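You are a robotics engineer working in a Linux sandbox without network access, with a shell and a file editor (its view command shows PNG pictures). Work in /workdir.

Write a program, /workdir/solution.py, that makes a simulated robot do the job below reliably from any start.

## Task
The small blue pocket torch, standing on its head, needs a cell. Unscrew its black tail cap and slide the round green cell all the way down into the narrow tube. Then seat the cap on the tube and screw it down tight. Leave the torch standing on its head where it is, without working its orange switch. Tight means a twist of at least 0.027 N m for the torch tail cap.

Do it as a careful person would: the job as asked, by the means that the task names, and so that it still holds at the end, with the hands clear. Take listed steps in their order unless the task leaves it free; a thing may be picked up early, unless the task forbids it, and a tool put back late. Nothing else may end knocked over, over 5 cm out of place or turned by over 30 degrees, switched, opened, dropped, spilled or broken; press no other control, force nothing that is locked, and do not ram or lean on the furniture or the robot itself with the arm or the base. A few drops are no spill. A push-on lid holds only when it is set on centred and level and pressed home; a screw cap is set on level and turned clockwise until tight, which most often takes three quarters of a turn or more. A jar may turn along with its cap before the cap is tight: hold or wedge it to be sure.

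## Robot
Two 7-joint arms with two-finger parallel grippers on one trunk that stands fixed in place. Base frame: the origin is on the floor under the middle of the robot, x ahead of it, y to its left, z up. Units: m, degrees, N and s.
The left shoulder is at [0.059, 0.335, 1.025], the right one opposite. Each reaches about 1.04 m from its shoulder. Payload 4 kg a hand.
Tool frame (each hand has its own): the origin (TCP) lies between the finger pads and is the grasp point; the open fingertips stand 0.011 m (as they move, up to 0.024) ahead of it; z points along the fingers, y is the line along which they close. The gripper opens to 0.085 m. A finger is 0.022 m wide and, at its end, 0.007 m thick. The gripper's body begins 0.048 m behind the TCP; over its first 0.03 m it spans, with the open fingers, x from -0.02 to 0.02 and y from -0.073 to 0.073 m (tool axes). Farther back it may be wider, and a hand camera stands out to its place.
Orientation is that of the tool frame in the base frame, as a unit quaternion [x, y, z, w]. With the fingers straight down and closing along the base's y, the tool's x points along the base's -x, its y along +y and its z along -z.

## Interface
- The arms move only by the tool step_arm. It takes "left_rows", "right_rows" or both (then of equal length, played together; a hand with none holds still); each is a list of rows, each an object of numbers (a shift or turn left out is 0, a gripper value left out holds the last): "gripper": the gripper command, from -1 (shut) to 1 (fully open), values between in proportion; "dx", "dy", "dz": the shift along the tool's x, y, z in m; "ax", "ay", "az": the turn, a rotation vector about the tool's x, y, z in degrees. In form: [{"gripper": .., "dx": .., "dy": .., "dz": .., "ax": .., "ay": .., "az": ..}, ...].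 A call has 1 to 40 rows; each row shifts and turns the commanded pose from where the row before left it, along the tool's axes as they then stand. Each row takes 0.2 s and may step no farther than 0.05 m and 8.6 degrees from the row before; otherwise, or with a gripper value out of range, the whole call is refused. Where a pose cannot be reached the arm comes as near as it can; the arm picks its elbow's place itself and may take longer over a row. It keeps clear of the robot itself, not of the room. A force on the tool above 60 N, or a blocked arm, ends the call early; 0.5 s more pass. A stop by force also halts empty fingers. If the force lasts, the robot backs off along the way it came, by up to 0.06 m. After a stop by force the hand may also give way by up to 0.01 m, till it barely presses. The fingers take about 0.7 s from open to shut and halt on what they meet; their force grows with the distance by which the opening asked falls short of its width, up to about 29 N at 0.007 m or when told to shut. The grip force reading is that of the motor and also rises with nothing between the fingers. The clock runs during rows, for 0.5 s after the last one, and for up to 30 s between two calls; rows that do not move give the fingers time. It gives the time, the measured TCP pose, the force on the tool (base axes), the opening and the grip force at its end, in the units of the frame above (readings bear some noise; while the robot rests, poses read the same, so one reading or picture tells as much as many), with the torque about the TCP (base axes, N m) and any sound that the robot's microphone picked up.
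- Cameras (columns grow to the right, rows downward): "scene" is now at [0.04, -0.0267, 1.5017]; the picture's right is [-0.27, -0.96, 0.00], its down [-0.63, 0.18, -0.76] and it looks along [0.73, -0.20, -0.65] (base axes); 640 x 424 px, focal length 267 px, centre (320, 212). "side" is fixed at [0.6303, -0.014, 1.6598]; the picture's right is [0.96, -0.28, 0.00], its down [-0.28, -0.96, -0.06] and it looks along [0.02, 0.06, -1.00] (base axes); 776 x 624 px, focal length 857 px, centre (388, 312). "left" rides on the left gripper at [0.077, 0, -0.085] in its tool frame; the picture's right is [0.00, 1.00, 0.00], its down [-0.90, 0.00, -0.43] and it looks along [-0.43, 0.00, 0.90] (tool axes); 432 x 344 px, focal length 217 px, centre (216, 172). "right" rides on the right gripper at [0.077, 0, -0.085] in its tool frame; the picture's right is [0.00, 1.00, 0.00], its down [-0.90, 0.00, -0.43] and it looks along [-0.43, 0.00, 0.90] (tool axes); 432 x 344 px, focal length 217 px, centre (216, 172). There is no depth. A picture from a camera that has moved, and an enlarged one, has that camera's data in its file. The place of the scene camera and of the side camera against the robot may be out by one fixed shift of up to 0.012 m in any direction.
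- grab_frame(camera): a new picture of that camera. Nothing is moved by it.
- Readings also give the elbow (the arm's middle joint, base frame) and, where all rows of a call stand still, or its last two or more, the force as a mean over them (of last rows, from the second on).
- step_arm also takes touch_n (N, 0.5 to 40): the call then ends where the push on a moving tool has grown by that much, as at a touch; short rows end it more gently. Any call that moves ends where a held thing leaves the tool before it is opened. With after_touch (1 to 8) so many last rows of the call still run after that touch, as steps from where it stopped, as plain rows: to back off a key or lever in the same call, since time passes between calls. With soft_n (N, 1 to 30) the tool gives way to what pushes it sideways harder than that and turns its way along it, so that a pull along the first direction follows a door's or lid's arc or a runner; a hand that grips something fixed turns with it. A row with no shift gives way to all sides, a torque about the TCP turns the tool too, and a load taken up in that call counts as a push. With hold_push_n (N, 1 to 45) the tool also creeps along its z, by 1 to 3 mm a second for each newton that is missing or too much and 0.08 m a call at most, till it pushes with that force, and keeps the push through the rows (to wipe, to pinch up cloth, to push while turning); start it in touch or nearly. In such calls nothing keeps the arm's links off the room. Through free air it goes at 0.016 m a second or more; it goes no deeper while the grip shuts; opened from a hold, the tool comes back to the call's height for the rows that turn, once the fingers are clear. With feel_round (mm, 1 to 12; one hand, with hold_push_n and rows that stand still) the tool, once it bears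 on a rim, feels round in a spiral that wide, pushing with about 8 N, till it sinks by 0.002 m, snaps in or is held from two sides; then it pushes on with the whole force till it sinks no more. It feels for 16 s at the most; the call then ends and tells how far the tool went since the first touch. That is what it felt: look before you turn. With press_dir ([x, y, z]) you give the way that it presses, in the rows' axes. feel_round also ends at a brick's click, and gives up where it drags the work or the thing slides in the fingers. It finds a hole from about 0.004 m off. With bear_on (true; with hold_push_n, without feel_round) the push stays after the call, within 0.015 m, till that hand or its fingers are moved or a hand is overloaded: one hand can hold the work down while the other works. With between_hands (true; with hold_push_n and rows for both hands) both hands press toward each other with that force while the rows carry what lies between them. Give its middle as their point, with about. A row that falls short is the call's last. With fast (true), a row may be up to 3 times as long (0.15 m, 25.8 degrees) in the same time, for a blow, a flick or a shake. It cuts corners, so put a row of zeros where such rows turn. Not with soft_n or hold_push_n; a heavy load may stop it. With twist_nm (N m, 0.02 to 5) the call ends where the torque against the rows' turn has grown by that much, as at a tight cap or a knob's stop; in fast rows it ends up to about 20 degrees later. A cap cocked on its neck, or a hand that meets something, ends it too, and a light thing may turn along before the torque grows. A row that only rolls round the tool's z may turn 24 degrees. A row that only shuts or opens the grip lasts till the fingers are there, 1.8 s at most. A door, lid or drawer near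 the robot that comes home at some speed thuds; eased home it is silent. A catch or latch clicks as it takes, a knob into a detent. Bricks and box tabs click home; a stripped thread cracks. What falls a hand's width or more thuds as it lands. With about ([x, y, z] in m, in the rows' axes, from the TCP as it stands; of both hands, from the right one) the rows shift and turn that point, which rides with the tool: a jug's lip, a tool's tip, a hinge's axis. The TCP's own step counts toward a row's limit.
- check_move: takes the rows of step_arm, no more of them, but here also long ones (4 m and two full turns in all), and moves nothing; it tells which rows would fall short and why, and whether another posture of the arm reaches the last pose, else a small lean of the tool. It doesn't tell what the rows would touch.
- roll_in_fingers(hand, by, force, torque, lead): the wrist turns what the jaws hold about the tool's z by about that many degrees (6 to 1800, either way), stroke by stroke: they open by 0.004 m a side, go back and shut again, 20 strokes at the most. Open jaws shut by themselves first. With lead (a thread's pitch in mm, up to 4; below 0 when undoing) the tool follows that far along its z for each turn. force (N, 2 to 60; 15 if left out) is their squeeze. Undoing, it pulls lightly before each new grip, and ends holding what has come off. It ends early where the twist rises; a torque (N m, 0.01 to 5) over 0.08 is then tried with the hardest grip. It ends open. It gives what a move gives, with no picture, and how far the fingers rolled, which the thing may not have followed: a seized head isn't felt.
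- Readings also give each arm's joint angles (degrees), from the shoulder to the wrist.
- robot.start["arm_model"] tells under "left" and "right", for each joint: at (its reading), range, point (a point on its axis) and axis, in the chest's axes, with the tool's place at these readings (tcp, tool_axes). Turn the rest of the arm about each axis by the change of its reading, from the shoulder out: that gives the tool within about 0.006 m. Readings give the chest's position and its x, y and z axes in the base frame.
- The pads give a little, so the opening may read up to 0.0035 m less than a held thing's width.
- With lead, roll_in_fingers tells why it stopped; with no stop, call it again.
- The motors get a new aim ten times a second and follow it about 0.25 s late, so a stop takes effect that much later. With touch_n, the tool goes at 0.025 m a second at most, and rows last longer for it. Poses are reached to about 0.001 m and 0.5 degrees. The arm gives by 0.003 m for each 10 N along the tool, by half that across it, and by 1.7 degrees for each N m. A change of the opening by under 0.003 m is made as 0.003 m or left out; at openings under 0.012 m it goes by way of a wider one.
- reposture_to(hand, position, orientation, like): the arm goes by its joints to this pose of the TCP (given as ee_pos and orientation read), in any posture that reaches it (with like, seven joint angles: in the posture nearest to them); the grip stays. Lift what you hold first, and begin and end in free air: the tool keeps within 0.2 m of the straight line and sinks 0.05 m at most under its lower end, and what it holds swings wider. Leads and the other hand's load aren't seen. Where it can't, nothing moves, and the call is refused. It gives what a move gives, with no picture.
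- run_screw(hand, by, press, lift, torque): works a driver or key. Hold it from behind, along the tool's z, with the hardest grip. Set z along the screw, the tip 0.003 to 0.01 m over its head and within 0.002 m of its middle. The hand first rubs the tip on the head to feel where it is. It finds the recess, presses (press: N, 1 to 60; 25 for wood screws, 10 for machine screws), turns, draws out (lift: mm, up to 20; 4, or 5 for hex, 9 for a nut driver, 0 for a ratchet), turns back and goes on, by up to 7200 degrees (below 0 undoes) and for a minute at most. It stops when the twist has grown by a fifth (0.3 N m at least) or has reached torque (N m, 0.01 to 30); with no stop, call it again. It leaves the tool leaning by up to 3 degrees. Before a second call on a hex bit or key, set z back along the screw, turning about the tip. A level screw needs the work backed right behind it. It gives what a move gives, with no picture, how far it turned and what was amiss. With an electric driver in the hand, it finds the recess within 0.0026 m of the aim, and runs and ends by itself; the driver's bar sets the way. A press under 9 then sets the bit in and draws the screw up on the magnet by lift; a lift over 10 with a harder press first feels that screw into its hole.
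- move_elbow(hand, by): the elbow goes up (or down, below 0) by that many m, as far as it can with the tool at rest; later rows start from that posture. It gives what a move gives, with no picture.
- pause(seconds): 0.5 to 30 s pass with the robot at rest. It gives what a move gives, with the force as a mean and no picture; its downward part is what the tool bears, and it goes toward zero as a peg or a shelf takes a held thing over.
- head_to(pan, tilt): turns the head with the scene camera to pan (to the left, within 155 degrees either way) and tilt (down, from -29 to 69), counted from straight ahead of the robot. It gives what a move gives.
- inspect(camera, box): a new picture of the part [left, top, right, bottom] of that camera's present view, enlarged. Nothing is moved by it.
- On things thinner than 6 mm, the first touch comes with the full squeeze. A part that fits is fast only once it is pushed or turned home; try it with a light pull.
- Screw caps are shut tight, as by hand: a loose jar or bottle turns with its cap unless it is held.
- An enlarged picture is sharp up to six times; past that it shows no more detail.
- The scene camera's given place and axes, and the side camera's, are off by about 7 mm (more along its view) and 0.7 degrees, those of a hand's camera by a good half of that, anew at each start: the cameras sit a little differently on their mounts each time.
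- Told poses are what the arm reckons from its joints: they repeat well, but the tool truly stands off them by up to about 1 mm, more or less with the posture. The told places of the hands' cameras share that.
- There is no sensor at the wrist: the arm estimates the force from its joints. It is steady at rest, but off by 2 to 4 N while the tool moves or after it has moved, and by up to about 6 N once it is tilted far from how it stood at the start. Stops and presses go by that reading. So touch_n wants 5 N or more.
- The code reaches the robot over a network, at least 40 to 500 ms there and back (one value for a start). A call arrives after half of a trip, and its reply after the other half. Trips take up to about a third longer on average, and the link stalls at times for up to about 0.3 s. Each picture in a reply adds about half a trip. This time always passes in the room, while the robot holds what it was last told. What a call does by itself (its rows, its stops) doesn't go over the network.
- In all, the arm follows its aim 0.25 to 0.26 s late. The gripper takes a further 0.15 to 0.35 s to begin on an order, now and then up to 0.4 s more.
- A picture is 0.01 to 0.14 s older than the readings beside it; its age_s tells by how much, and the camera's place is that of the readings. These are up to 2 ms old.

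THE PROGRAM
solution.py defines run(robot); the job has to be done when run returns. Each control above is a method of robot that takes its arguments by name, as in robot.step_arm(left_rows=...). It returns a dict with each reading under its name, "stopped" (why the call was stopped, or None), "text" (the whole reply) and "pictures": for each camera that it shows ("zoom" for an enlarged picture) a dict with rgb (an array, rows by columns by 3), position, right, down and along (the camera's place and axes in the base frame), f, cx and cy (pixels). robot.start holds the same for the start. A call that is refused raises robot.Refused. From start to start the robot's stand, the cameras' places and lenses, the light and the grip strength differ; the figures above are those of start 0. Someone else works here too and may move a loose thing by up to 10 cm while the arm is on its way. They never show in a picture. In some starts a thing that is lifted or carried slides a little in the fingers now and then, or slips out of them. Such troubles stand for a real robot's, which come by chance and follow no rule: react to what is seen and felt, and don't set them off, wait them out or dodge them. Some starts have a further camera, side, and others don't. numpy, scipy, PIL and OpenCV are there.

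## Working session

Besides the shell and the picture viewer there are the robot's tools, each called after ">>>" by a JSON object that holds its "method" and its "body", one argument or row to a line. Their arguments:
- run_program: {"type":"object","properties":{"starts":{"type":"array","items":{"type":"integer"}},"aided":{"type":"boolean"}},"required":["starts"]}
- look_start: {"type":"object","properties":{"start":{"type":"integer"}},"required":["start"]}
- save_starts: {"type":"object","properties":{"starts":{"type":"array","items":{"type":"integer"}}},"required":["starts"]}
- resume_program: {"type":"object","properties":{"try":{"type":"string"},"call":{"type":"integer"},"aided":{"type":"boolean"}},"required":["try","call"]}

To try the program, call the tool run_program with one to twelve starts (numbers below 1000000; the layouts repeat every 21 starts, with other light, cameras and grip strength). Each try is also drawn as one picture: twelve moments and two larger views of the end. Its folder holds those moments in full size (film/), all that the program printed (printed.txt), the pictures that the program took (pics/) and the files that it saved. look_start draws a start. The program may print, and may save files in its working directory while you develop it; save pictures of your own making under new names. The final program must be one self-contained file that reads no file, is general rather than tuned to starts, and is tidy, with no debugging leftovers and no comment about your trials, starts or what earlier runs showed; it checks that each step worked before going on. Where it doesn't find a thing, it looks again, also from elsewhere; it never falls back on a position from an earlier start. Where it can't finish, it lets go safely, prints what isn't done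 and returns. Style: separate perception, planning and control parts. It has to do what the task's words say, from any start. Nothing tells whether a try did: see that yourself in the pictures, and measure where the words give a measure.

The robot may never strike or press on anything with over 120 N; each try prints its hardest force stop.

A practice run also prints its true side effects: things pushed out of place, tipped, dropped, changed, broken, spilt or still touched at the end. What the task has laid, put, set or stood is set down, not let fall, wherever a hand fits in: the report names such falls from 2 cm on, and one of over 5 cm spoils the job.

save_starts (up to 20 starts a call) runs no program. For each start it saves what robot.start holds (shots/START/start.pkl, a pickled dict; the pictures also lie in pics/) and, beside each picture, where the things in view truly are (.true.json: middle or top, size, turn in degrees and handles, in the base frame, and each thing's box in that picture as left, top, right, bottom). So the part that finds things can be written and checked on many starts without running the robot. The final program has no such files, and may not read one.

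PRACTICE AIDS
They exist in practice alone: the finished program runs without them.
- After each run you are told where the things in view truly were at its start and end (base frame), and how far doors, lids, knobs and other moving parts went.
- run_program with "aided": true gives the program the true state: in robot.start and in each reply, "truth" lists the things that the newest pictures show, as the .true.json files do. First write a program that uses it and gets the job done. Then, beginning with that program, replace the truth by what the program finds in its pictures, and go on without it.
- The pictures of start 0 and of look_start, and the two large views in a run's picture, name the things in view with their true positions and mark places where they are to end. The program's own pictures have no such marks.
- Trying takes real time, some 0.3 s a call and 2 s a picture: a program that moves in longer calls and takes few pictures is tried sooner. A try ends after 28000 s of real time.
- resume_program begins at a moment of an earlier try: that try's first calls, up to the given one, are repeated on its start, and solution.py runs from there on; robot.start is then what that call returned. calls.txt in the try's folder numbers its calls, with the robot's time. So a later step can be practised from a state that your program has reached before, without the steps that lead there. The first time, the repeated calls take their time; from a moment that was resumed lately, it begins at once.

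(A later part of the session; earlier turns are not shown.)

>>> {"method": "run_program", "body": {
  "starts": [40,41,42,43,44,45,46,47,48,49]
}}

```text
start 40: the program ran to its end; ended at 184 s after 178 calls; force stops 0; side effects: none; picture: runs/035_start40/film.png
truly, at the start (base frame, m): pocket torch middle [0.73, 0.05, 0.798], turned -90.0 degrees; rechargeable cell middle [0.71, -0.1, 0.767], turned 90.0 degrees; pocket torch tube top [0.73, 0.05, 0.79], turned -90.0 degrees; torch tail cap middle [0.73, 0.05, 0.844], turned -90.0 degrees; pocket torch switch middle [0.715, 0.05, 0.802], slid to -0.0 (shut 0.0, open 0.006)
truly, at the end (base frame, m): pocket torch middle [0.73, 0.05, 0.798], turned -89.0 degrees; rechargeable cell middle [0.729, 0.05, 0.815], turned 176.0 degrees; pocket torch tube top [0.73, 0.05, 0.79], turned -89.0 degrees; torch tail cap middle [0.73, 0.05, 0.844], turned -76.0 degrees; pocket torch switch middle [0.715, 0.05, 0.802], slid to -0.0 (shut 0.0, open 0.006); stylus middle [0.87, -0.351, 0.764], turned 75.0 degrees; torch reflector middle [0.961, -0.207, 0.777], turned -58.0 degrees; cell tester sliding contact middle [0.94, 0.445, 0.79], slid to 0.0 (shut 0.0, open 0.012); treble knob middle [0.899, 0.102, 0.771], turned to 50.0 degrees (shut -135.0, open 135.0); cell tester middle [0.96, 0.405, 0.776], turned -90.0 degrees; bass knob middle [0.904, 0.083, 0.771], turned to -0.0 degrees (shut -135.0, open 135.0); black lamp wire middle [0.989, -0.187, 0.782]; sponge middle [0.72, 0.65, 0.776]; red clip jaw middle [0.98, -0.129, 0.767], turned to -0.0 degrees (shut 0.0, open 14.0); yellow lamp wire middle [0.995, -0.197, 0.779]; red clip middle [0.979, -0.129, 0.764], turned 164.0 degrees
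truly, parts that move: pocket torch switch slides from 0 (shut) to 6 (open) mm: -0 at the start, -0 to -0 on the way, -0 at the end; bass knob turns from -135 (shut) to 135 (open) degrees: -0 at the start, -0 to -0 on the way, -0 at the end; volume knob turns from 0 (shut) to 270 (open) degrees: 70 at the start, 70 to 70 on the way, 70 at the end; treble knob turns from -135 (shut) to 135 (open) degrees: 50 at the start, 50 to 50 on the way, 50 at the end; red clip jaw turns from 0 (shut) to 14 (open) degrees: -0 at the start, -0 to -0 on the way, -0 at the end; small black clip jaw turns from 0 (shut) to 14 (open) degrees: -0 at the start, -0 to -0 on the way, -0 at the end; cell tester sliding contact slides from 0 (shut) to 12 (open) mm: 0 at the start, 0 to 0 on the way, 0 at the end
Setback: the cell wasn't where it had been.
The cell is in and the cap is tight.

start 41: the program ran to its end; ended at 192 s after 175 calls; force stops 0; side effects: none; picture: runs/035_start41/film.png
truly, at the start (base frame, m): pocket torch middle [0.73, 0.05, 0.798], turned -90.0 degrees; rechargeable cell middle [0.71, -0.1, 0.767], turned 90.0 degrees; pocket torch tube top [0.73, 0.05, 0.79], turned -90.0 degrees; torch tail cap middle [0.73, 0.05, 0.844], turned -90.0 degrees; pocket torch switch middle [0.715, 0.05, 0.802], slid to -0.0 (shut 0.0, open 0.006)
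truly, at the end (base frame, m): pocket torch middle [0.729, 0.05, 0.798], turned -89.0 degrees; rechargeable cell middle [0.73, 0.05, 0.815], turned 150.0 degrees; pocket torch tube top [0.729, 0.05, 0.79], turned -89.0 degrees; torch tail cap middle [0.729, 0.05, 0.844], turned -74.0 degrees; pocket torch switch middle [0.714, 0.05, 0.802], slid to -0.0 (shut 0.0, open 0.006); stylus middle [0.87, -0.351, 0.764], turned 75.0 degrees; torch reflector middle [0.961, -0.207, 0.777], turned -58.0 degrees; cell tester sliding contact middle [0.94, 0.445, 0.79], slid to 0.0 (shut 0.0, open 0.012); treble knob middle [0.899, 0.102, 0.771], turned to 50.0 degrees (shut -135.0, open 135.0); cell tester middle [0.96, 0.405, 0.776], turned -90.0 degrees; bass knob middle [0.904, 0.083, 0.771], turned to -0.0 degrees (shut -135.0, open 135.0); black lamp wire middle [0.989, -0.187, 0.782]; red clip jaw middle [0.98, -0.129, 0.767], turned to -0.0 degrees (shut 0.0, open 14.0); sponge middle [0.72, 0.65, 0.776]; yellow lamp wire middle [0.995, -0.197, 0.779]; red lamp wire middle [0.998, -0.2, 0.781]
truly, parts that move: pocket torch switch slides from 0 (shut) to 6 (open) mm: -0 at the start, -0 to -0 on the way, -0 at the end; volume knob turns from 0 (shut) to 270 (open) degrees: 70 at the start, 70 to 70 on the way, 70 at the end; bass knob turns from -135 (shut) to 135 (open) degrees: -0 at the start, -0 to -0 on the way, -0 at the end; treble knob turns from -135 (shut) to 135 (open) degrees: 50 at the start, 50 to 50 on the way, 50 at the end; red clip jaw turns from 0 (shut) to 14 (open) degrees: -0 at the start, -0 to -0 on the way, -0 at the end; small black clip jaw turns from 0 (shut) to 14 (open) degrees: -0 at the start, -0 to -0 on the way, -0 at the end; cell tester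 sliding contact slides from 0 (shut) to 12 (open) mm: 0 at the start, 0 to 0 on the way, 0 at the end
Setback: the cell wasn't where it had been.
The cell is in and the cap is tight.

start 42: the program ran to its end; ended at 195 s after 174 calls; force stops 0; side effects: none; picture: runs/035_start42/film.png
truly, at the start (base frame, m): pocket torch middle [0.73, 0.1, 0.798], turned -90.0 degrees; rechargeable cell middle [0.71, -0.05, 0.767], turned 90.0 degrees; pocket torch tube top [0.73, 0.1, 0.79], turned -90.0 degrees; torch tail cap middle [0.73, 0.1, 0.844], turned -90.0 degrees; pocket torch switch middle [0.715, 0.1, 0.802], slid to -0.0 (shut 0.0, open 0.006)
truly, at the end (base frame, m): pocket torch middle [0.73, 0.1, 0.798], turned -88.0 degrees; rechargeable cell middle [0.73, 0.101, 0.815], turned 150.0 degrees; pocket torch tube top [0.73, 0.1, 0.79], turned -88.0 degrees; torch tail cap middle [0.73, 0.1, 0.844], turned -74.0 degrees; pocket torch switch middle [0.715, 0.1, 0.802], slid to -0.0 (shut 0.0, open 0.006); stylus middle [0.87, -0.301, 0.764], turned 75.0 degrees; torch reflector middle [0.961, -0.157, 0.777], turned -58.0 degrees; treble knob middle [0.899, 0.152, 0.771], turned to 50.0 degrees (shut -135.0, open 135.0); cell tester middle [0.96, 0.455, 0.776], turned -90.0 degrees; bass knob middle [0.904, 0.133, 0.771], turned to -0.0 degrees (shut -135.0, open 135.0); black lamp wire middle [0.989, -0.137, 0.782]; sponge middle [0.72, 0.7, 0.776]; red clip jaw middle [0.98, -0.079, 0.767], turned to -0.0 degrees (shut 0.0, open 14.0); yellow lamp wire middle [0.995, -0.147, 0.779]; red clip middle [0.979, -0.079, 0.764], turned 164.0 degrees; red lamp wire middle [0.998, -0.15, 0.781]
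truly, parts that move: pocket torch switch slides from 0 (shut) to 6 (open) mm: -0 at the start, -0 to -0 on the way, -0 at the end; volume knob turns from 0 (shut) to 270 (open) degrees: 70 at the start, 70 to 70 on the way, 70 at the end; bass knob turns from -135 (shut) to 135 (open) degrees: -0 at the start, -0 to -0 on the way, -0 at the end; treble knob turns from -135 (shut) to 135 (open) degrees: 50 at the start, 50 to 50 on the way, 50 at the end; red clip jaw turns from 0 (shut) to 14 (open) degrees: -0 at the start, -0 to -0 on the way, -0 at the end; small black clip jaw turns from 0 (shut) to 14 (open) degrees: -0 at the start, -0 to -0 on the way, -0 at the end
The cell is in and the cap is tight.

start 43: the program ran to its end; ended at 233 s after 174 calls; force stops 0; side effects: none; picture: runs/035_start43/film.png
truly, at the start (base frame, m): pocket torch middle [0.68, 0.1, 0.798], turned -90.0 degrees; rechargeable cell middle [0.66, -0.05, 0.767], turned 90.0 degrees; pocket torch tube top [0.68, 0.1, 0.79], turned -90.0 degrees; torch tail cap middle [0.68, 0.1, 0.844], turned -90.0 degrees; pocket torch switch middle [0.665, 0.1, 0.802], slid to -0.0 (shut 0.0, open 0.006)
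truly, at the end (base frame, m): pocket torch middle [0.68, 0.1, 0.798], turned -89.0 degrees; rechargeable cell middle [0.68, 0.1, 0.815], turned 146.0 degrees; pocket torch tube top [0.68, 0.1, 0.79], turned -89.0 degrees; torch tail cap middle [0.68, 0.1, 0.844], turned -74.0 degrees; pocket torch switch middle [0.665, 0.099, 0.802], slid to -0.0 (shut 0.0, open 0.006); stylus middle [0.82, -0.301, 0.764], turned 75.0 degrees; torch reflector middle [0.911, -0.157, 0.777], turned -58.0 degrees; treble knob middle [0.849, 0.152, 0.771], turned to 50.0 degrees (shut -135.0, open 135.0); cell tester middle [0.91, 0.455, 0.776], turned -90.0 degrees; bass knob middle [0.854, 0.133, 0.771], turned to -0.0 degrees (shut -135.0, open 135.0); black lamp wire middle [0.939, -0.137, 0.782]; sponge middle [0.67, 0.7, 0.776]; red clip jaw middle [0.93, -0.079, 0.767], turned to -0.0 degrees (shut 0.0, open 14.0); yellow lamp wire middle [0.945, -0.147, 0.779]; red clip middle [0.929, -0.079, 0.764], turned 164.0 degrees; red lamp wire middle [0.948, -0.15, 0.781]
truly, parts that move: pocket torch switch slides from 0 (shut) to 6 (open) mm: -0 at the start, -0 to -0 on the way, -0 at the end; volume knob turns from 0 (shut) to 270 (open) degrees: 70 at the start, 70 to 70 on the way, 70 at the end; bass knob turns from -135 (shut) to 135 (open) degrees: -0 at the start, -0 to -0 on the way, -0 at the end; treble knob turns from -135 (shut) to 135 (open) degrees: 50 at the start, 50 to 50 on the way, 50 at the end; red clip jaw turns from 0 (shut) to 14 (open) degrees: -0 at the start, -0 to -0 on the way, -0 at the end; small black clip jaw turns from 0 (shut) to 14 (open) degrees: -0 at the start, -0 to -0 on the way, -0 at the end
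The cell is in and the cap is tight.

start 44: the program ran to its end; ended at 226 s after 169 calls; force stops 0; side effects: none; picture: runs/035_start44/film.png
truly, at the start (base frame, m): pocket torch middle [0.73, 0.05, 0.798], turned -90.0 degrees; rechargeable cell middle [0.71, -0.1, 0.767], turned 90.0 degrees; pocket torch tube top [0.73, 0.05, 0.79], turned -90.0 degrees; torch tail cap middle [0.73, 0.05, 0.844], turned -90.0 degrees; pocket torch switch middle [0.715, 0.05, 0.802], slid to -0.0 (shut 0.0, open 0.006)
truly, at the end (base frame, m): pocket torch middle [0.73, 0.05, 0.798], turned -82.0 degrees; rechargeable cell middle [0.73, 0.05, 0.815], turned -154.0 degrees; pocket torch tube top [0.73, 0.05, 0.79], turned -82.0 degrees; torch tail cap middle [0.73, 0.05, 0.844], turned -70.0 degrees; pocket torch switch middle [0.715, 0.048, 0.802], slid to -0.0 (shut 0.0, open 0.006); stylus middle [0.87, -0.351, 0.764], turned 75.0 degrees; torch reflector middle [0.961, -0.207, 0.777], turned -58.0 degrees; cell tester sliding contact middle [0.94, 0.445, 0.79], slid to 0.0 (shut 0.0, open 0.012); treble knob middle [0.899, 0.102, 0.771], turned to 50.0 degrees (shut -135.0, open 135.0); cell tester middle [0.96, 0.405, 0.776], turned -90.0 degrees; bass knob middle [0.904, 0.083, 0.771], turned to -0.0 degrees (shut -135.0, open 135.0); black lamp wire middle [0.989, -0.187, 0.782]; sponge middle [0.72, 0.65, 0.776]; red clip jaw middle [0.98, -0.129, 0.767], turned to -0.0 degrees (shut 0.0, open 14.0); yellow lamp wire middle [0.995, -0.197, 0.779]; red clip middle [0.979, -0.129, 0.764], turned 164.0 degrees
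truly, parts that move: pocket torch switch slides from 0 (shut) to 6 (open) mm: -0 at the start, -0 to -0 on the way, -0 at the end; bass knob turns from -135 (shut) to 135 (open) degrees: -0 at the start, -0 to -0 on the way, -0 at the end; volume knob turns from 0 (shut) to 270 (open) degrees: 70 at the start, 70 to 70 on the way, 70 at the end; treble knob turns from -135 (shut) to 135 (open) degrees: 50 at the start, 50 to 50 on the way, 50 at the end; red clip jaw turns from 0 (shut) to 14 (open) degrees: -0 at the start, -0 to -0 on the way, -0 at the end; cell tester sliding contact slides from 0 (shut) to 12 (open) mm: 0 at the start, 0 to 0 on the way, 0 at the end; small black clip jaw turns from 0 (shut) to 14 (open) degrees: -0 at the start, -0 to -0 on the way, -0 at the end
The cell is in and the cap is tight.

start 45: the program ran to its end; ended at 214 s after 179 calls; force stops 0; side effects: none; picture: runs/035_start45/film.png
truly, at the start (base frame, m): pocket torch middle [0.73, 0.1, 0.798], turned -90.0 degrees; rechargeable cell middle [0.71, -0.05, 0.767], turned 90.0 degrees; pocket torch tube top [0.73, 0.1, 0.79], turned -90.0 degrees; torch tail cap middle [0.73, 0.1, 0.844], turned -90.0 degrees
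truly, at the end (base frame, m): pocket torch middle [0.73, 0.101, 0.798], turned -102.0 degrees; rechargeable cell middle [0.73, 0.1, 0.815], turned -150.0 degrees; pocket torch tube top [0.73, 0.101, 0.79], turned -102.0 degrees; torch tail cap middle [0.73, 0.101, 0.844], turned -89.0 degrees; pocket torch switch middle [0.715, 0.104, 0.802], slid to -0.0 (shut 0.0, open 0.006); stylus middle [0.87, -0.301, 0.764], turned 75.0 degrees; torch reflector middle [0.961, -0.157, 0.777], turned -58.0 degrees; cell tester sliding contact middle [0.94, 0.495, 0.79], slid to 0.0 (shut 0.0, open 0.012); treble knob middle [0.899, 0.152, 0.771], turned to 50.0 degrees (shut -135.0, open 135.0); cell tester middle [0.96, 0.455, 0.776], turned -90.0 degrees; bass knob middle [0.904, 0.133, 0.771], turned to -0.0 degrees (shut -135.0, open 135.0); black lamp wire middle [0.989, -0.137, 0.782]; sponge middle [0.72, 0.7, 0.776]; red clip jaw middle [0.98, -0.079, 0.767], turned to -0.0 degrees (shut 0.0, open 14.0); yellow lamp wire middle [0.995, -0.147, 0.779]; red clip middle [0.979, -0.079, 0.764], turned 164.0 degrees
truly, parts that move: pocket torch switch slides from 0 (shut) to 6 (open) mm: -0 at the start, -0 to -0 on the way, -0 at the end; volume knob turns from 0 (shut) to 270 (open) degrees: 70 at the start, 70 to 70 on the way, 70 at the end; bass knob turns from -135 (shut) to 135 (open) degrees: -0 at the start, -0 to -0 on the way, -0 at the end; treble knob turns from -135 (shut) to 135 (open) degrees: 50 at the start, 50 to 50 on the way, 50 at the end; red clip jaw turns from 0 (shut) to 14 (open) degrees: -0 at the start, -0 to -0 on the way, -0 at the end; small black clip jaw turns from 0 (shut) to 14 (open) degrees: -0 at the start, -0 to -0 on the way,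 -0 at the end; cell tester sliding contact slides from 0 (shut) to 12 (open) mm: 0 at the start, 0 to 0 on the way, 0 at the end
Setback: the cell wasn't where it had been.
The cell is in and the cap is tight.

start 46: the program ran to its end; ended at 255 s after 183 calls; force stops 0; side effects: none; picture: runs/035_start46/film.png
truly, at the start (base frame, m): pocket torch middle [0.68, 0.1, 0.798], turned -90.0 degrees; rechargeable cell middle [0.66, -0.05, 0.767], turned 90.0 degrees; pocket torch tube top [0.68, 0.1, 0.79], turned -90.0 degrees; torch tail cap middle [0.68, 0.1, 0.844], turned -90.0 degrees; pocket torch switch middle [0.665, 0.1, 0.802], slid to -0.0 (shut 0.0, open 0.006)
truly, at the end (base frame, m): pocket torch middle [0.68, 0.1, 0.798], turned -76.0 degrees; rechargeable cell middle [0.681, 0.1, 0.815], turned 51.0 degrees; pocket torch tube top [0.68, 0.1, 0.79], turned -76.0 degrees; torch tail cap middle [0.68, 0.1, 0.844], turned -90.0 degrees; pocket torch switch middle [0.666, 0.096, 0.802], slid to -0.0 (shut 0.0, open 0.006); stylus middle [0.82, -0.301, 0.764], turned 75.0 degrees; torch reflector middle [0.911, -0.157, 0.777], turned -58.0 degrees; treble knob middle [0.849, 0.152, 0.771], turned to 50.0 degrees (shut -135.0, open 135.0); cell tester middle [0.91, 0.455, 0.776], turned -90.0 degrees; bass knob middle [0.854, 0.133, 0.771], turned to -0.0 degrees (shut -135.0, open 135.0); black lamp wire middle [0.939, -0.137, 0.782]; sponge middle [0.67, 0.7, 0.776]; red clip jaw middle [0.93, -0.079, 0.767], turned to -0.0 degrees (shut 0.0, open 14.0); yellow lamp wire middle [0.945, -0.147, 0.779]; red clip middle [0.929, -0.079, 0.764], turned 164.0 degrees; red lamp wire middle [0.948, -0.15, 0.781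]
truly, parts that move: pocket torch switch slides from 0 (shut) to 6 (open) mm: -0 at the start, -0 to -0 on the way, -0 at the end; volume knob turns from 0 (shut) to 270 (open) degrees: 70 at the start, 70 to 70 on the way, 70 at the end; bass knob turns from -135 (shut) to 135 (open) degrees: -0 at the start, -0 to -0 on the way, -0 at the end; treble knob turns from -135 (shut) to 135 (open) degrees: 50 at the start, 50 to 50 on the way, 50 at the end; red clip jaw turns from 0 (shut) to 14 (open) degrees: -0 at the start, -0 to -0 on the way, -0 at the end; small black clip jaw turns from 0 (shut) to 14 (open) degrees: -0 at the start, -0 to -0 on the way, -0 at the end
Setback: the cell slipped out of the fingers.
The cell is in and the cap is tight.

start 47: the program ran to its end; ended at 184 s after 168 calls; force stops 0; side effects: none; picture: runs/035_start47/film.png
truly, at the start (base frame, m): pocket torch middle [0.73, 0.05, 0.798], turned -90.0 degrees; rechargeable cell middle [0.71, -0.1, 0.767], turned 90.0 degrees; pocket torch tube top [0.73, 0.05, 0.79], turned -90.0 degrees; torch tail cap middle [0.73, 0.05, 0.844], turned -90.0 degrees; pocket torch switch middle [0.715, 0.05, 0.802], slid to -0.0 (shut 0.0, open 0.006)
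truly, at the end (base frame, m): pocket torch middle [0.73, 0.05, 0.798], turned -89.0 degrees; rechargeable cell middle [0.731, 0.051, 0.815], turned 135.0 degrees; pocket torch tube top [0.73, 0.05, 0.79], turned -89.0 degrees; torch tail cap middle [0.73, 0.05, 0.844], turned -76.0 degrees; pocket torch switch middle [0.715, 0.05, 0.802], slid to -0.0 (shut 0.0, open 0.006); stylus middle [0.87, -0.351, 0.764], turned 75.0 degrees; torch reflector middle [0.961, -0.207, 0.777], turned -58.0 degrees; cell tester sliding contact middle [0.94, 0.445, 0.79], slid to 0.0 (shut 0.0, open 0.012); treble knob middle [0.899, 0.102, 0.771], turned to 50.0 degrees (shut -135.0, open 135.0); cell tester middle [0.96, 0.405, 0.776], turned -90.0 degrees; bass knob middle [0.904, 0.083, 0.771], turned to -0.0 degrees (shut -135.0, open 135.0); black lamp wire middle [0.989, -0.187, 0.782]; red clip jaw middle [0.98, -0.129, 0.767], turned to -0.0 degrees (shut 0.0, open 14.0); sponge middle [0.72, 0.65, 0.776]; yellow lamp wire middle [0.995, -0.197, 0.779]; red clip middle [0.979, -0.129, 0.764], turned 164.0 degrees
truly, parts that move: pocket torch switch slides from 0 (shut) to 6 (open) mm: -0 at the start, -0 to -0 on the way, -0 at the end; volume knob turns from 0 (shut) to 270 (open) degrees: 70 at the start, 70 to 70 on the way, 70 at the end; bass knob turns from -135 (shut) to 135 (open) degrees: -0 at the start, -0 to -0 on the way, -0 at the end; treble knob turns from -135 (shut) to 135 (open) degrees: 50 at the start, 50 to 50 on the way, 50 at the end; red clip jaw turns from 0 (shut) to 14 (open) degrees: -0 at the start, -0 to -0 on the way, -0 at the end; cell tester sliding contact slides from 0 (shut) to 12 (open) mm: 0 at the start, 0 to 0 on the way, 0 at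 the end; small black clip jaw turns from 0 (shut) to 14 (open) degrees: -0 at the start, -0 to -0 on the way, -0 at the end
The cell is in and the cap is tight.

start 48: the program ran to its end; ended at 201 s after 173 calls; force stops 0; side effects: none; picture: runs/035_start48/film.png
truly, at the start (base frame, m): pocket torch middle [0.73, 0.1, 0.798], turned -90.0 degrees; rechargeable cell middle [0.71, -0.05, 0.767], turned 90.0 degrees; pocket torch tube top [0.73, 0.1, 0.79], turned -90.0 degrees; torch tail cap middle [0.73, 0.1, 0.844], turned -90.0 degrees; pocket torch switch middle [0.715, 0.1, 0.802], slid to -0.0 (shut 0.0, open 0.006)
truly, at the end (base frame, m): pocket torch middle [0.73, 0.1, 0.798], turned -88.0 degrees; rechargeable cell middle [0.73, 0.1, 0.815], turned -151.0 degrees; pocket torch tube top [0.73, 0.1, 0.79], turned -88.0 degrees; torch tail cap middle [0.73, 0.1, 0.844], turned -73.0 degrees; pocket torch switch middle [0.715, 0.1, 0.802], slid to -0.0 (shut 0.0, open 0.006); stylus middle [0.87, -0.301, 0.764], turned 75.0 degrees; torch reflector middle [0.961, -0.157, 0.777], turned -58.0 degrees; treble knob middle [0.899, 0.152, 0.771], turned to 50.0 degrees (shut -135.0, open 135.0); cell tester middle [0.96, 0.455, 0.776], turned -90.0 degrees; bass knob middle [0.904, 0.133, 0.771], turned to -0.0 degrees (shut -135.0, open 135.0); black lamp wire middle [0.989, -0.137, 0.782]; sponge middle [0.72, 0.7, 0.776]; red clip jaw middle [0.98, -0.079, 0.767], turned to -0.0 degrees (shut 0.0, open 14.0); yellow lamp wire middle [0.995, -0.147, 0.779]; red clip middle [0.979, -0.079, 0.764], turned 164.0 degrees; red lamp wire middle [0.998, -0.15, 0.781]
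truly, parts that move: pocket torch switch slides from 0 (shut) to 6 (open) mm: -0 at the start, -0 to -0 on the way, -0 at the end; bass knob turns from -135 (shut) to 135 (open) degrees: -0 at the start, -0 to -0 on the way, -0 at the end; treble knob turns from -135 (shut) to 135 (open) degrees: 50 at the start, 50 to 50 on the way, 50 at the end; volume knob turns from 0 (shut) to 270 (open) degrees: 70 at the start, 70 to 70 on the way, 70 at the end; red clip jaw turns from 0 (shut) to 14 (open) degrees: -0 at the start, -0 to -0 on the way, -0 at the end; small black clip jaw turns from 0 (shut) to 14 (open) degrees: -0 at the start, -0 to -0 on the way, -0 at the end
The cell is in and the cap is tight.

start 49: the program ran to its end; ended at 187 s after 166 calls; force stops 0; side effects: none; picture: runs/035_start49/film.png
truly, at the start (base frame, m): pocket torch middle [0.68, 0.1, 0.798], turned -90.0 degrees; rechargeable cell middle [0.66, -0.05, 0.767], turned 90.0 degrees; pocket torch tube top [0.68, 0.1, 0.79], turned -90.0 degrees; torch tail cap middle [0.68, 0.1, 0.844], turned -90.0 degrees; stylus middle [0.82, -0.301, 0.764], turned 75.0 degrees
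truly, at the end (base frame, m): pocket torch middle [0.681, 0.1, 0.798], turned -87.0 degrees; rechargeable cell middle [0.682, 0.101, 0.815], turned 154.0 degrees; pocket torch tube top [0.681, 0.1, 0.79], turned -87.0 degrees; torch tail cap middle [0.681, 0.1, 0.844], turned -74.0 degrees; pocket torch switch middle [0.666, 0.1, 0.802], slid to -0.0 (shut 0.0, open 0.006); stylus middle [0.82, -0.301, 0.764], turned 75.0 degrees; torch reflector middle [0.911, -0.157, 0.777], turned -58.0 degrees; cell tester sliding contact middle [0.89, 0.495, 0.79], slid to 0.0 (shut 0.0, open 0.012); treble knob middle [0.849, 0.152, 0.771], turned to 50.0 degrees (shut -135.0, open 135.0); cell tester middle [0.91, 0.455, 0.776], turned -90.0 degrees; bass knob middle [0.854, 0.133, 0.771], turned to -0.0 degrees (shut -135.0, open 135.0); black lamp wire middle [0.939, -0.137, 0.782]; sponge middle [0.67, 0.7, 0.776]; red clip jaw middle [0.93, -0.079, 0.767], turned to -0.0 degrees (shut 0.0, open 14.0); yellow lamp wire middle [0.945, -0.147, 0.779]; red lamp wire middle [0.948, -0.15, 0.781]
truly, parts that move: pocket torch switch slides from 0 (shut) to 6 (open) mm: -0 at the start, -0 to -0 on the way, -0 at the end; bass knob turns from -135 (shut) to 135 (open) degrees: -0 at the start, -0 to -0 on the way, -0 at the end; treble knob turns from -135 (shut) to 135 (open) degrees: 50 at the start, 50 to 50 on the way, 50 at the end; volume knob turns from 0 (shut) to 270 (open) degrees: 70 at the start, 70 to 70 on the way, 70 at the end; red clip jaw turns from 0 (shut) to 14 (open) degrees: -0 at the start, -0 to -0 on the way, -0 at the end; small black clip jaw turns from 0 (shut) to 14 (open) degrees: -0 at the start, -0 to -0 on the way, -0 at the end; cell tester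 sliding contact slides from 0 (shut) to 12 (open) mm: 0 at the start, 0 to 0 on the way, 0 at the end
The cell is in and the cap is tight.
```

```bash
cd /workdir && cmp solution.py dev/candidate_035.py && echo same && wc -l solution.py && ls runs | tail -15 && ls runs/035_start46
```

```text
same
1621 solution.py
034_start27
034_start28
034_start29
034_start30
034_start31
035_start40
035_start41
035_start42
035_start43
035_start44
035_start45
035_start46
035_start47
035_start48
035_start49
calls.txt
film
film.png
pics
printed.txt
solution.py
```

```bash
cd /workdir && sed -n 1,420p solution.py
```

```text
"""Put a cell into a pocket torch that stands on its head.

The left hand steadies the barrel. The right hand unscrews the tail cap, parks it, lowers the
cell into the tube, and screws the cap back on. Lengths are in metres and angles in degrees.
"""
from collections import namedtuple
from contextlib import suppress
from itertools import islice, product

import cv2
import numpy as np
from scipy.spatial import cKDTree
from scipy.spatial.transform import Rotation

UP = np.array([0.0, 0.0, 1.0])

# ---------------------------------------------------------------------------------------------
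# Shapes of the parts and of the robot
# ---------------------------------------------------------------------------------------------

# The blue body of the torch, as (height over the bench, radius).
TORCH_PROFILE = ((0.0126, 0.0173), (0.015, 0.0173), (0.031, 0.012), (0.051, 0.012), (0.075, 0.0123))
MOUTH_HEIGHT, SWITCH_HEIGHT, BARREL_RADIUS, BORE_RADIUS = 0.076, 0.042, 0.012, 0.0085
CAP_HEIGHT, CAP_RADIUS, CAP_FLUTES, THREAD_PITCH = 0.016, 0.0124, 20, 0.002
CELL_LENGTH, CELL_RADIUS, CELL_BAND, CELL_PROUD = 0.050, 0.007, 0.0098, 0.004

SHOULDER, ARM_LENGTH, HAND_LENGTH = np.array([0.059, 0.335, 1.025]), 0.72, 0.31
FULL_OPENING, PAD_HALF_WIDTH, FINGER_LINK = 0.085, 0.011, 0.057
PAD_MIDDLE, CAMERA_PLACE = np.array([0.0, 0.0, 0.014]), np.array([0.077, 0.0, -0.085])
CAMERA_AXES = np.array([[0, 1, 0], [-0.9026, 0, -0.4305], [-0.4305, 0, 0.9026]]).T

# A round thing: its middle, and the way to the end that belongs on top.
Place = namedtuple("Place", "centre axis")
# A tool or a camera: its origin, and its axes as columns.
Frame = namedtuple("Frame", "position axes")


def unit(vector):
    return vector / np.maximum(np.linalg.norm(vector, axis=-1, keepdims=True), 1e-12)


def distance(a, b):
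    return np.linalg.norm(a - b, axis=-1)


def heading(yaw):
    return np.array([np.cos(np.radians(yaw)), np.sin(np.radians(yaw)), 0.0])


def yaw_of(vector):
    return np.degrees(np.arctan2(vector[1], vector[0]))


def wrapped(angle):
    return (angle + 180.0) % 360.0 - 180.0


def angle_between(a, b):
    return np.degrees(np.arccos(np.clip(unit(a) @ unit(b), -1.0, 1.0)))


def rotation(axis, angle):
    return Rotation.from_rotvec(unit(axis) * np.radians(angle)).as_matrix()


def swing(a, b):
    """The least rotation that takes one direction to another."""
    return rotation(np.cross(a, b), angle_between(a, b))


def spokes(axis, count):
    """Unit vectors all round an axis."""
    angles = np.linspace(0, 2 * np.pi, count, endpoint=False)
    first = unit(np.cross(axis, UP if abs(axis[2]) < 0.9 else heading(0)))
    return np.outer(np.cos(angles), first) + np.outer(np.sin(angles), np.cross(axis, first))


def shifted(frame, shift):
    return Frame(frame.position + shift, frame.axes)


def to_tool(frame, place):
    return Place((place.centre - frame.position) @ frame.axes, place.axis @ frame.axes)


def from_tool(frame, place):
    return Place(frame.position + frame.axes @ place.centre, frame.axes @ place.axis)


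def cylinder_points(place, length, radius):
    ring = radius * spokes(place.axis, 10)
    levels = np.linspace(-length / 2, length / 2, int(length / 0.008) + 2)
    return np.vstack([place.centre + level * place.axis + ring for level in levels])


def torch_points(mouth, proud):
    """Points on the torch, with whatever stands so far proud of its mouth."""
    barrel = Place(mouth + (proud - 0.03) / 2 * UP, UP)
    head = Place(mouth - (MOUTH_HEIGHT - 0.023) * UP, UP)
    return np.vstack([cylinder_points(barrel, proud + 0.03, CAP_RADIUS), cylinder_points(head, 0.046, 0.018)])


# ---------------------------------------------------------------------------------------------
# Perception: pictures, colours and the fitting of outlines
# ---------------------------------------------------------------------------------------------

def ramp(value, low, high):
    return np.clip((value - low) / (high - low), 0.0, 1.0)


def blue(rgb):
    r, g, b = np.moveaxis(rgb, -1, 0)
    return ramp((b - r) / (b + r + 0.05), 0.08, 0.28) * ramp((b - g) / (b + 0.03), 0.03, 0.17)


def green(rgb):
    r, g, b = np.moveaxis(rgb, -1, 0)
    return ramp((g - np.maximum(r, b)) / (g + 0.05), 0.06, 0.28)


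def orange(rgb):
    r, g, b = np.moveaxis(rgb, -1, 0)
    return ramp((r - np.maximum(g, b)) / (r + 0.05), 0.2, 0.45)


def black(rgb):
    return ramp(rgb.max(axis=-1), 0.6, 0.2) * (1 - blue(rgb)) * (1 - green(rgb))


def jet_black(rgb):
    """Darker than the fingers are."""
    return black(rgb) * ramp(np.log(rgb.max(axis=-1) + 0.02), np.log(0.4), np.log(0.08))


def grey(rgb):
    return ramp(rgb.max(axis=-1), 1.0, 0.4)


class View:
    """A picture, balanced so that the bench is white, with its camera's place and lens."""

    def __init__(self, picture, origin=None, axes=None):
        told = np.column_stack([picture["right"], picture["down"], picture["along"]])
        self.origin = np.array(picture["position"], float) if origin is None else origin
        self.axes = told if axes is None else axes
        self.focal, self.middle = picture["f"], np.array([picture["cx"], picture["cy"]]) - 0.5
        rgb = cv2.GaussianBlur(np.asarray(picture["rgb"], np.float32), (0, 0), 0.7)
        self.size = np.array(rgb.shape[1::-1])
        pixels = rgb[::4, ::4].reshape(-1, 3)
        pixels = pixels[pixels.max(axis=1) < max(245.0, np.percentile(pixels, 60))]
        floor = pixels.min(axis=1)
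        self.rgb = rgb / np.median(pixels[floor >= np.percentile(floor, 70)], axis=0)

    def depth(self, points):
        return (points - self.origin) @ self.axes[:, 2]

    def scale(self, point):
        """Pixels per metre at a point."""
        return self.focal / self.depth(point)

    def project(self, points):
        local = (points - self.origin) @ self.axes
        return self.middle + self.focal * local[..., :2] / np.maximum(local[..., 2:], 1e-3)

    def ray(self, pixels):
        flat = (np.asarray(pixels, float) - self.middle) / self.focal
        return flat @ self.axes[:, :2].T + self.axes[:, 2]

    def on_level(self, pixels, height):
        ray = self.ray(pixels)
        return self.origin + ray * (height - self.origin[2]) / np.minimum(ray[..., 2:], -1e-3)

    def inside(self, pixels, margin=0.0):
        return np.all((pixels >= margin) & (pixels <= self.size - 1 - margin), axis=-1)

    def sample(self, pixels):
        grid = np.asarray(pixels, np.float32).reshape(-1, pixels.shape[-2], 2)
        colours = cv2.remap(self.rgb, grid, None, cv2.INTER_LINEAR, borderMode=cv2.BORDER_REPLICATE)
        return colours.reshape(*pixels.shape[:-1], 3)

    def colours_at(self, points):
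        return self.sample(self.project(points))


# Points on an expected edge, the way it runs, the way out of its region, that region's colour,
# and whether it may have white lettering on it.
Edge = namedtuple("Edge", "points tangents outward tint lettered", defaults=[False])


def side_edges(eye, start, start_radius, end, end_radius, tint, count=14):
    """The two flanks of a cone or cylinder."""
    axis = unit(end - start)
    slope = (end_radius - start_radius) / np.linalg.norm(end - start)
    height = (eye - start) @ axis
    across = eye - start - height * axis
    cosine = (start_radius + slope * height) / max(np.linalg.norm(across), 1e-9)
    if abs(cosine) > 0.9:
        return []
    edges, share = [], np.linspace(0.08, 0.92, count)[:, None]
    for sign in (1, -1):
        out = cosine * unit(across) + sign * np.sqrt(1 - cosine ** 2) * np.cross(axis, unit(across))
        a, b = start + start_radius * out, end + end_radius * out
        edges.append(Edge(a + share * (b - a), np.tile(unit(b - a), (count, 1)),
                          np.tile(out, (count, 1)), tint))
    return edges


def rim_edges(eye, centre, axis, radius, tint, half, outward=None, count=40):
    """The near (half=1), far (-1) or whole (0) part of a circle; a hole has a negative radius."""
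    out = spokes(axis, count)
    points = centre + radius * out
    if half:
        keep = half * np.sum(out * unit(eye - points), axis=1) > (0.12 if half > 0 else 0.0)
        out, points = out[keep], points[keep]
    way = out if outward is None else np.tile(outward, (len(out), 1))
    return [Edge(points, np.cross(axis, out), way, tint)] if len(out) else []


def cap_edges(place, eye):
    toward = place.axis * np.sign((eye - place.centre) @ place.axis)
    near, far = (place.centre + s * toward * (CAP_HEIGHT / 2 - 0.0002) for s in (1, -1))
    return (side_edges(eye, far, CAP_RADIUS, near, CAP_RADIUS, black, 10)
            + rim_edges(eye, near, toward, CAP_RADIUS - 0.0001, black, -1, count=48)
            + rim_edges(eye, far, toward, CAP_RADIUS - 0.0001, black, 1, -toward, count=48))


def cap_by_fingers_edges(place, eye):
    return [edge._replace(tint=jet_black) for edge in cap_edges(place, eye)]


def cap_top_edges(place, eye):
    return rim_edges(eye, place.centre, place.axis, CAP_RADIUS - 0.0004, black, 0, count=9 * CAP_FLUTES)


def cell_edges(place, eye):
    top, tip = (place.centre + s * place.axis * (CELL_LENGTH / 2 - 0.0005) for s in (1, -1))
    seam, facing = tip + CELL_BAND * place.axis, unit(eye - place.centre) @ place.axis
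    end = rim_edges(eye, top if facing > 0 else tip, place.axis, CELL_RADIUS, grey, -1, count=80)
    count = max(1, round(5 * (1 - facing ** 2)))
    flanks = (side_edges(eye, seam, CELL_RADIUS, top, CELL_RADIUS, green, 5 * count)
              + side_edges(eye, tip, CELL_RADIUS, seam, CELL_RADIUS, black, count))
    return (end * int(abs(facing) > 0.93) + [edge._replace(lettered=edge.tint is green) for edge in flanks]
            + rim_edges(eye, seam, place.axis, CELL_RADIUS, green, 1, -place.axis, 24)
            + rim_edges(eye, top, place.axis, CELL_RADIUS, green, 1, place.axis, 24)
            + rim_edges(eye, tip, place.axis, CELL_RADIUS, black, 1, -place.axis, 24))


def cell_top_edges(place, eye):
    return rim_edges(eye, place.centre, place.axis, CELL_RADIUS, green, 1, place.axis, 64)


def body_edges(place, eye):
    """The blue body of the torch; here and below, the torch's place is that of its mouth."""
    rings = [(place.centre + (h - MOUTH_HEIGHT) * place.axis, r) for h, r in TORCH_PROFILE]
    edges = rim_edges(eye, rings[0][0], place.axis, rings[0][1], blue, 1, -place.axis, 56)
    for low, high, count in zip(rings, rings[1:], (2, 8, 10, 10)):
        edges += side_edges(eye, *low, *high, blue, count)
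    return edges


def mouth_edges(place, eye):
    return (rim_edges(eye, place.centre, place.axis, BARREL_RADIUS, blue, -1, count=64)
            + rim_edges(eye, place.centre, place.axis, -BORE_RADIUS, blue, 0, count=40))


def open_torch_edges(place, eye):
    return body_edges(place, eye) + rim_edges(eye, place.centre, place.axis, BARREL_RADIUS, blue, -1)


def capped_torch_edges(place, eye):
    cap = Place(place.centre + (CAP_HEIGHT / 2 + 0.0003) * place.axis, place.axis)
    return body_edges(place, eye) + cap_edges(cap, eye)


def finger_edges(place, _eye):
    """The open pads, placed by the point between their tips and the line along which they close."""
    axes, edges = swing(np.array([0.0, 1.0, 0.0]), place.axis), []
    for side in (1, -1):
        mirror = np.array([1, side, 1]) / 1000
        for start, end, out in (((-7, 42.8, 0), (7, 42.8, 0), (0, -1, 0)),
                                ((9.7, 44, -1), (9.7, 48.8, -1), (1, 0, 0)),
                                ((-10.6, 42.8, -6), (-10.6, 42.8, -30), (0, -1, 0))):
            points = place.centre + np.linspace(start * mirror, end * mirror, 12) @ axes.T
            ways = [np.tile(unit(way), (12, 1)) for way in (points[-1] - points[0], axes @ (out * mirror))]
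            edges.append(Edge(points, *ways, grey))
    return edges


def find_edge(view, edge, reach):
    """Search across an expected edge; gives its normals, the offsets in pixels and their worth."""
    pixels = view.project(edge.points)
    along = unit(view.project(edge.points + 1e-4 * edge.tangents) - pixels)
    normals = along[:, ::-1] * [1, -1]
    normals *= np.sign(np.sum(normals * (view.project(edge.points + 1e-4 * edge.outward) - pixels),
                              axis=1, keepdims=True))
    scale = view.scale(edge.points.mean(axis=0))
    half, pad = int(max(2.0, reach * scale) * 2), 6
    steps = np.arange(-half - pad, half + pad + 1) / 2
    line = pixels[:, None] + steps[None, :, None] * normals[:, None]
    strip = np.linspace(-0.002, 0.002, 11) * scale if edge.lettered else (-1, 0, 1)
    blend = np.min if edge.lettered else np.mean
    colours = blend([view.sample(line + s * along[:, None]) for s in strip], axis=0)
    tint, at = edge.tint(colours), np.arange(pad, len(steps) - pad)
    change = np.linalg.norm(colours[:, 2:] - colours[:, :-2], axis=2)
    gate = np.clip(sum(tint[:, at - k] - tint[:, at + k] for k in (3, 4, 5, 6)) / 4, 0, 1)
    best = np.argmax(change[:, at - 1] * gate, axis=1)
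    offsets, worth = steps[at[best]], ramp(gate[np.arange(len(best)), best], 0.15, 0.5)
    for _ in range(3):
        pull = change ** 2 * np.exp(-(steps[1:-1] - offsets[:, None]) ** 2 / 2) + 1e-15
        offsets = pull @ steps[1:-1] / pull.sum(axis=1)
    return normals, offsets, worth * view.inside(pixels, 4)


def slides(*directions):
    return [np.r_[direction, 0, 0, 0] for direction in directions]


def turns(*axes):
    """Turns, scaled to move a thing's ends about as far as a unit slide."""
    return [np.r_[0, 0, 0, 40.0 * np.asarray(axis)] for axis in axes]


ON_BENCH = slides(*np.eye(3)[:2])
ANYWHERE = slides(*np.eye(3))


def align(views, edges_of, place, freedom, reach=0.003):
    """Move a shape along the given freedoms until its edges lie on those in the pictures.

    Gives its place and the share of its outline that was matched.
    """
    basis = np.array(freedom, float).T
    for width in np.geomspace(reach, 0.0006, 7):
        slopes, misses, worths = [], [], []
        for view in views:
            for edge in edges_of(place, view.origin):
                normals, offsets, worth = find_edge(view, edge, width)
                pixels, scale = view.project(edge.points), view.scale(edge.points)
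                push = normals @ view.axes[:, :2].T - np.outer(
                    np.sum(normals * (pixels - view.middle), axis=1) / view.focal, view.axes[:, 2])
                slopes.append(np.hstack([push, np.cross(edge.points - place.centre, push)]) @ basis)
                misses.append(offsets / scale)
                worths.append(worth)
        slopes, misses, worths = np.vstack(slopes), np.hstack(misses), np.hstack(worths)
        step = np.zeros(basis.shape[1])
        for _ in range(6):
            weights = worths / (1 + ((misses - slopes @ step) / (0.35 * width)) ** 2)
            normal = slopes.T @ (weights[:, None] * slopes) + 0.02 * np.eye(len(step))
            step = np.linalg.solve(normal, slopes.T @ (weights * misses))
        motion = basis @ step
        place = Place(place.centre + motion[:3], Rotation.from_rotvec(motion[3:]).apply(place.axis))
    tolerance = max(0.0005, 0.8 / min(view.scale(place.centre) for view in views))
    return place, float(np.mean(worths * (abs(misses - slopes @ step) < tolerance)))


# ---------------------------------------------------------------------------------------------
# Perception: finding and measuring things
# ---------------------------------------------------------------------------------------------

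# A loose part: its size, its outline and the match that makes sure of it, its colour, and how far
# the middle of its coloured surface lies from its own middle.
Kind = namedtuple("Kind", "name length radius edges sure tint tinted")
CAP = Kind("cap", CAP_HEIGHT, CAP_RADIUS, cap_edges, 0.6, black, 0.0)
CELL = Kind("cell", CELL_LENGTH, CELL_RADIUS, cell_edges, 0.5, green, CELL_BAND / 2)
HOLLOW = 0.016


def stands(axis):
    return abs(axis[2]) > 0.5


def resting(kind, spot, axis, bench):
    height = kind.length / 2 if stands(axis) else kind.radius
    return Place(np.array([spot[0], spot[1], bench + height]), axis)


def blobs(view, tint, gap):
    """The pixels of each patch of a colour, with gaps of so many pixels filled in."""
    kernel = cv2.getStructuringElement(cv2.MORPH_ELLIPSE, (int(gap) | 1,) * 2)
    mask = (tint(view.rgb) > (0.3 if tint is green else 0.65)).astype(np.uint8)
    _, labels, boxes, _ = cv2.connectedComponentsWithStats(cv2.morphologyEx(mask, cv2.MORPH_CLOSE, kernel))
    for label, (left, top, width, height, area) in enumerate(boxes):
        if label and area >= 20:
            rows, columns = np.nonzero(labels[top:top + height, left:left + width] == label)
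            yield np.column_stack([columns + left, rows + top])


def camera_mount(picture):
    """Where a hand's camera truly sits in its tool frame, judged by the open fingers."""
    view = View(picture, CAMERA_PLACE, CAMERA_AXES)
    seen = tips = Place(np.array([0.0, 0.0, 0.0103]), np.array([0.0, 1.0, 0.0]))
    for reach in (0.010, 0.005):
        seen, match = align([view], finger_edges, seen, ANYWHERE + turns(CAMERA_AXES[:, 2]), reach)
    back = swing(seen.axis, tips.axis)
    return Frame(tips.centre + back @ (CAMERA_PLACE - seen.centre), back @ CAMERA_AXES), match


def find_torch(view, edges_of, expected=None):
    """The mouth of the upright torch, or None; with nothing expected, its size gives its distance."""
    guesses = [] if expected is None else [expected]
    drop = MOUTH_HEIGHT - 0.037
    for pixels in blobs(view, blue, 3):
        ray = view.ray(pixels.mean(axis=0))
        if expected is None:
            steep = abs(unit(ray)[2])
            area = 0.00165 * np.sqrt(1 - steep ** 2) + 0.00035 * steep
            middle = view.origin + ray * view.focal * np.sqrt(area * np.linalg.norm(ray) / len(pixels))
        else:
            middle = view.on_level(pixels.mean(axis=0), expected[2] - drop)
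        area = len(pixels) / view.scale(middle) ** 2
        if 0.0003 < area < 0.004 and np.hypot(*middle[:2]) < 1.2 and 0.4 < middle[2] < 1.2:
            guesses.append(middle + drop * UP)
    best, best_match = None, 0.45
    for guess in guesses:
        place = Place(guess, UP)
        for reach in (0.012, 0.006):
            place, match = align([view], edges_of, place, ANYWHERE, reach)
        if match > best_match and (expected is None or abs(place.centre[2] - expected[2]) < 0.035):
            best, best_match = place.centre, match
    return best
```

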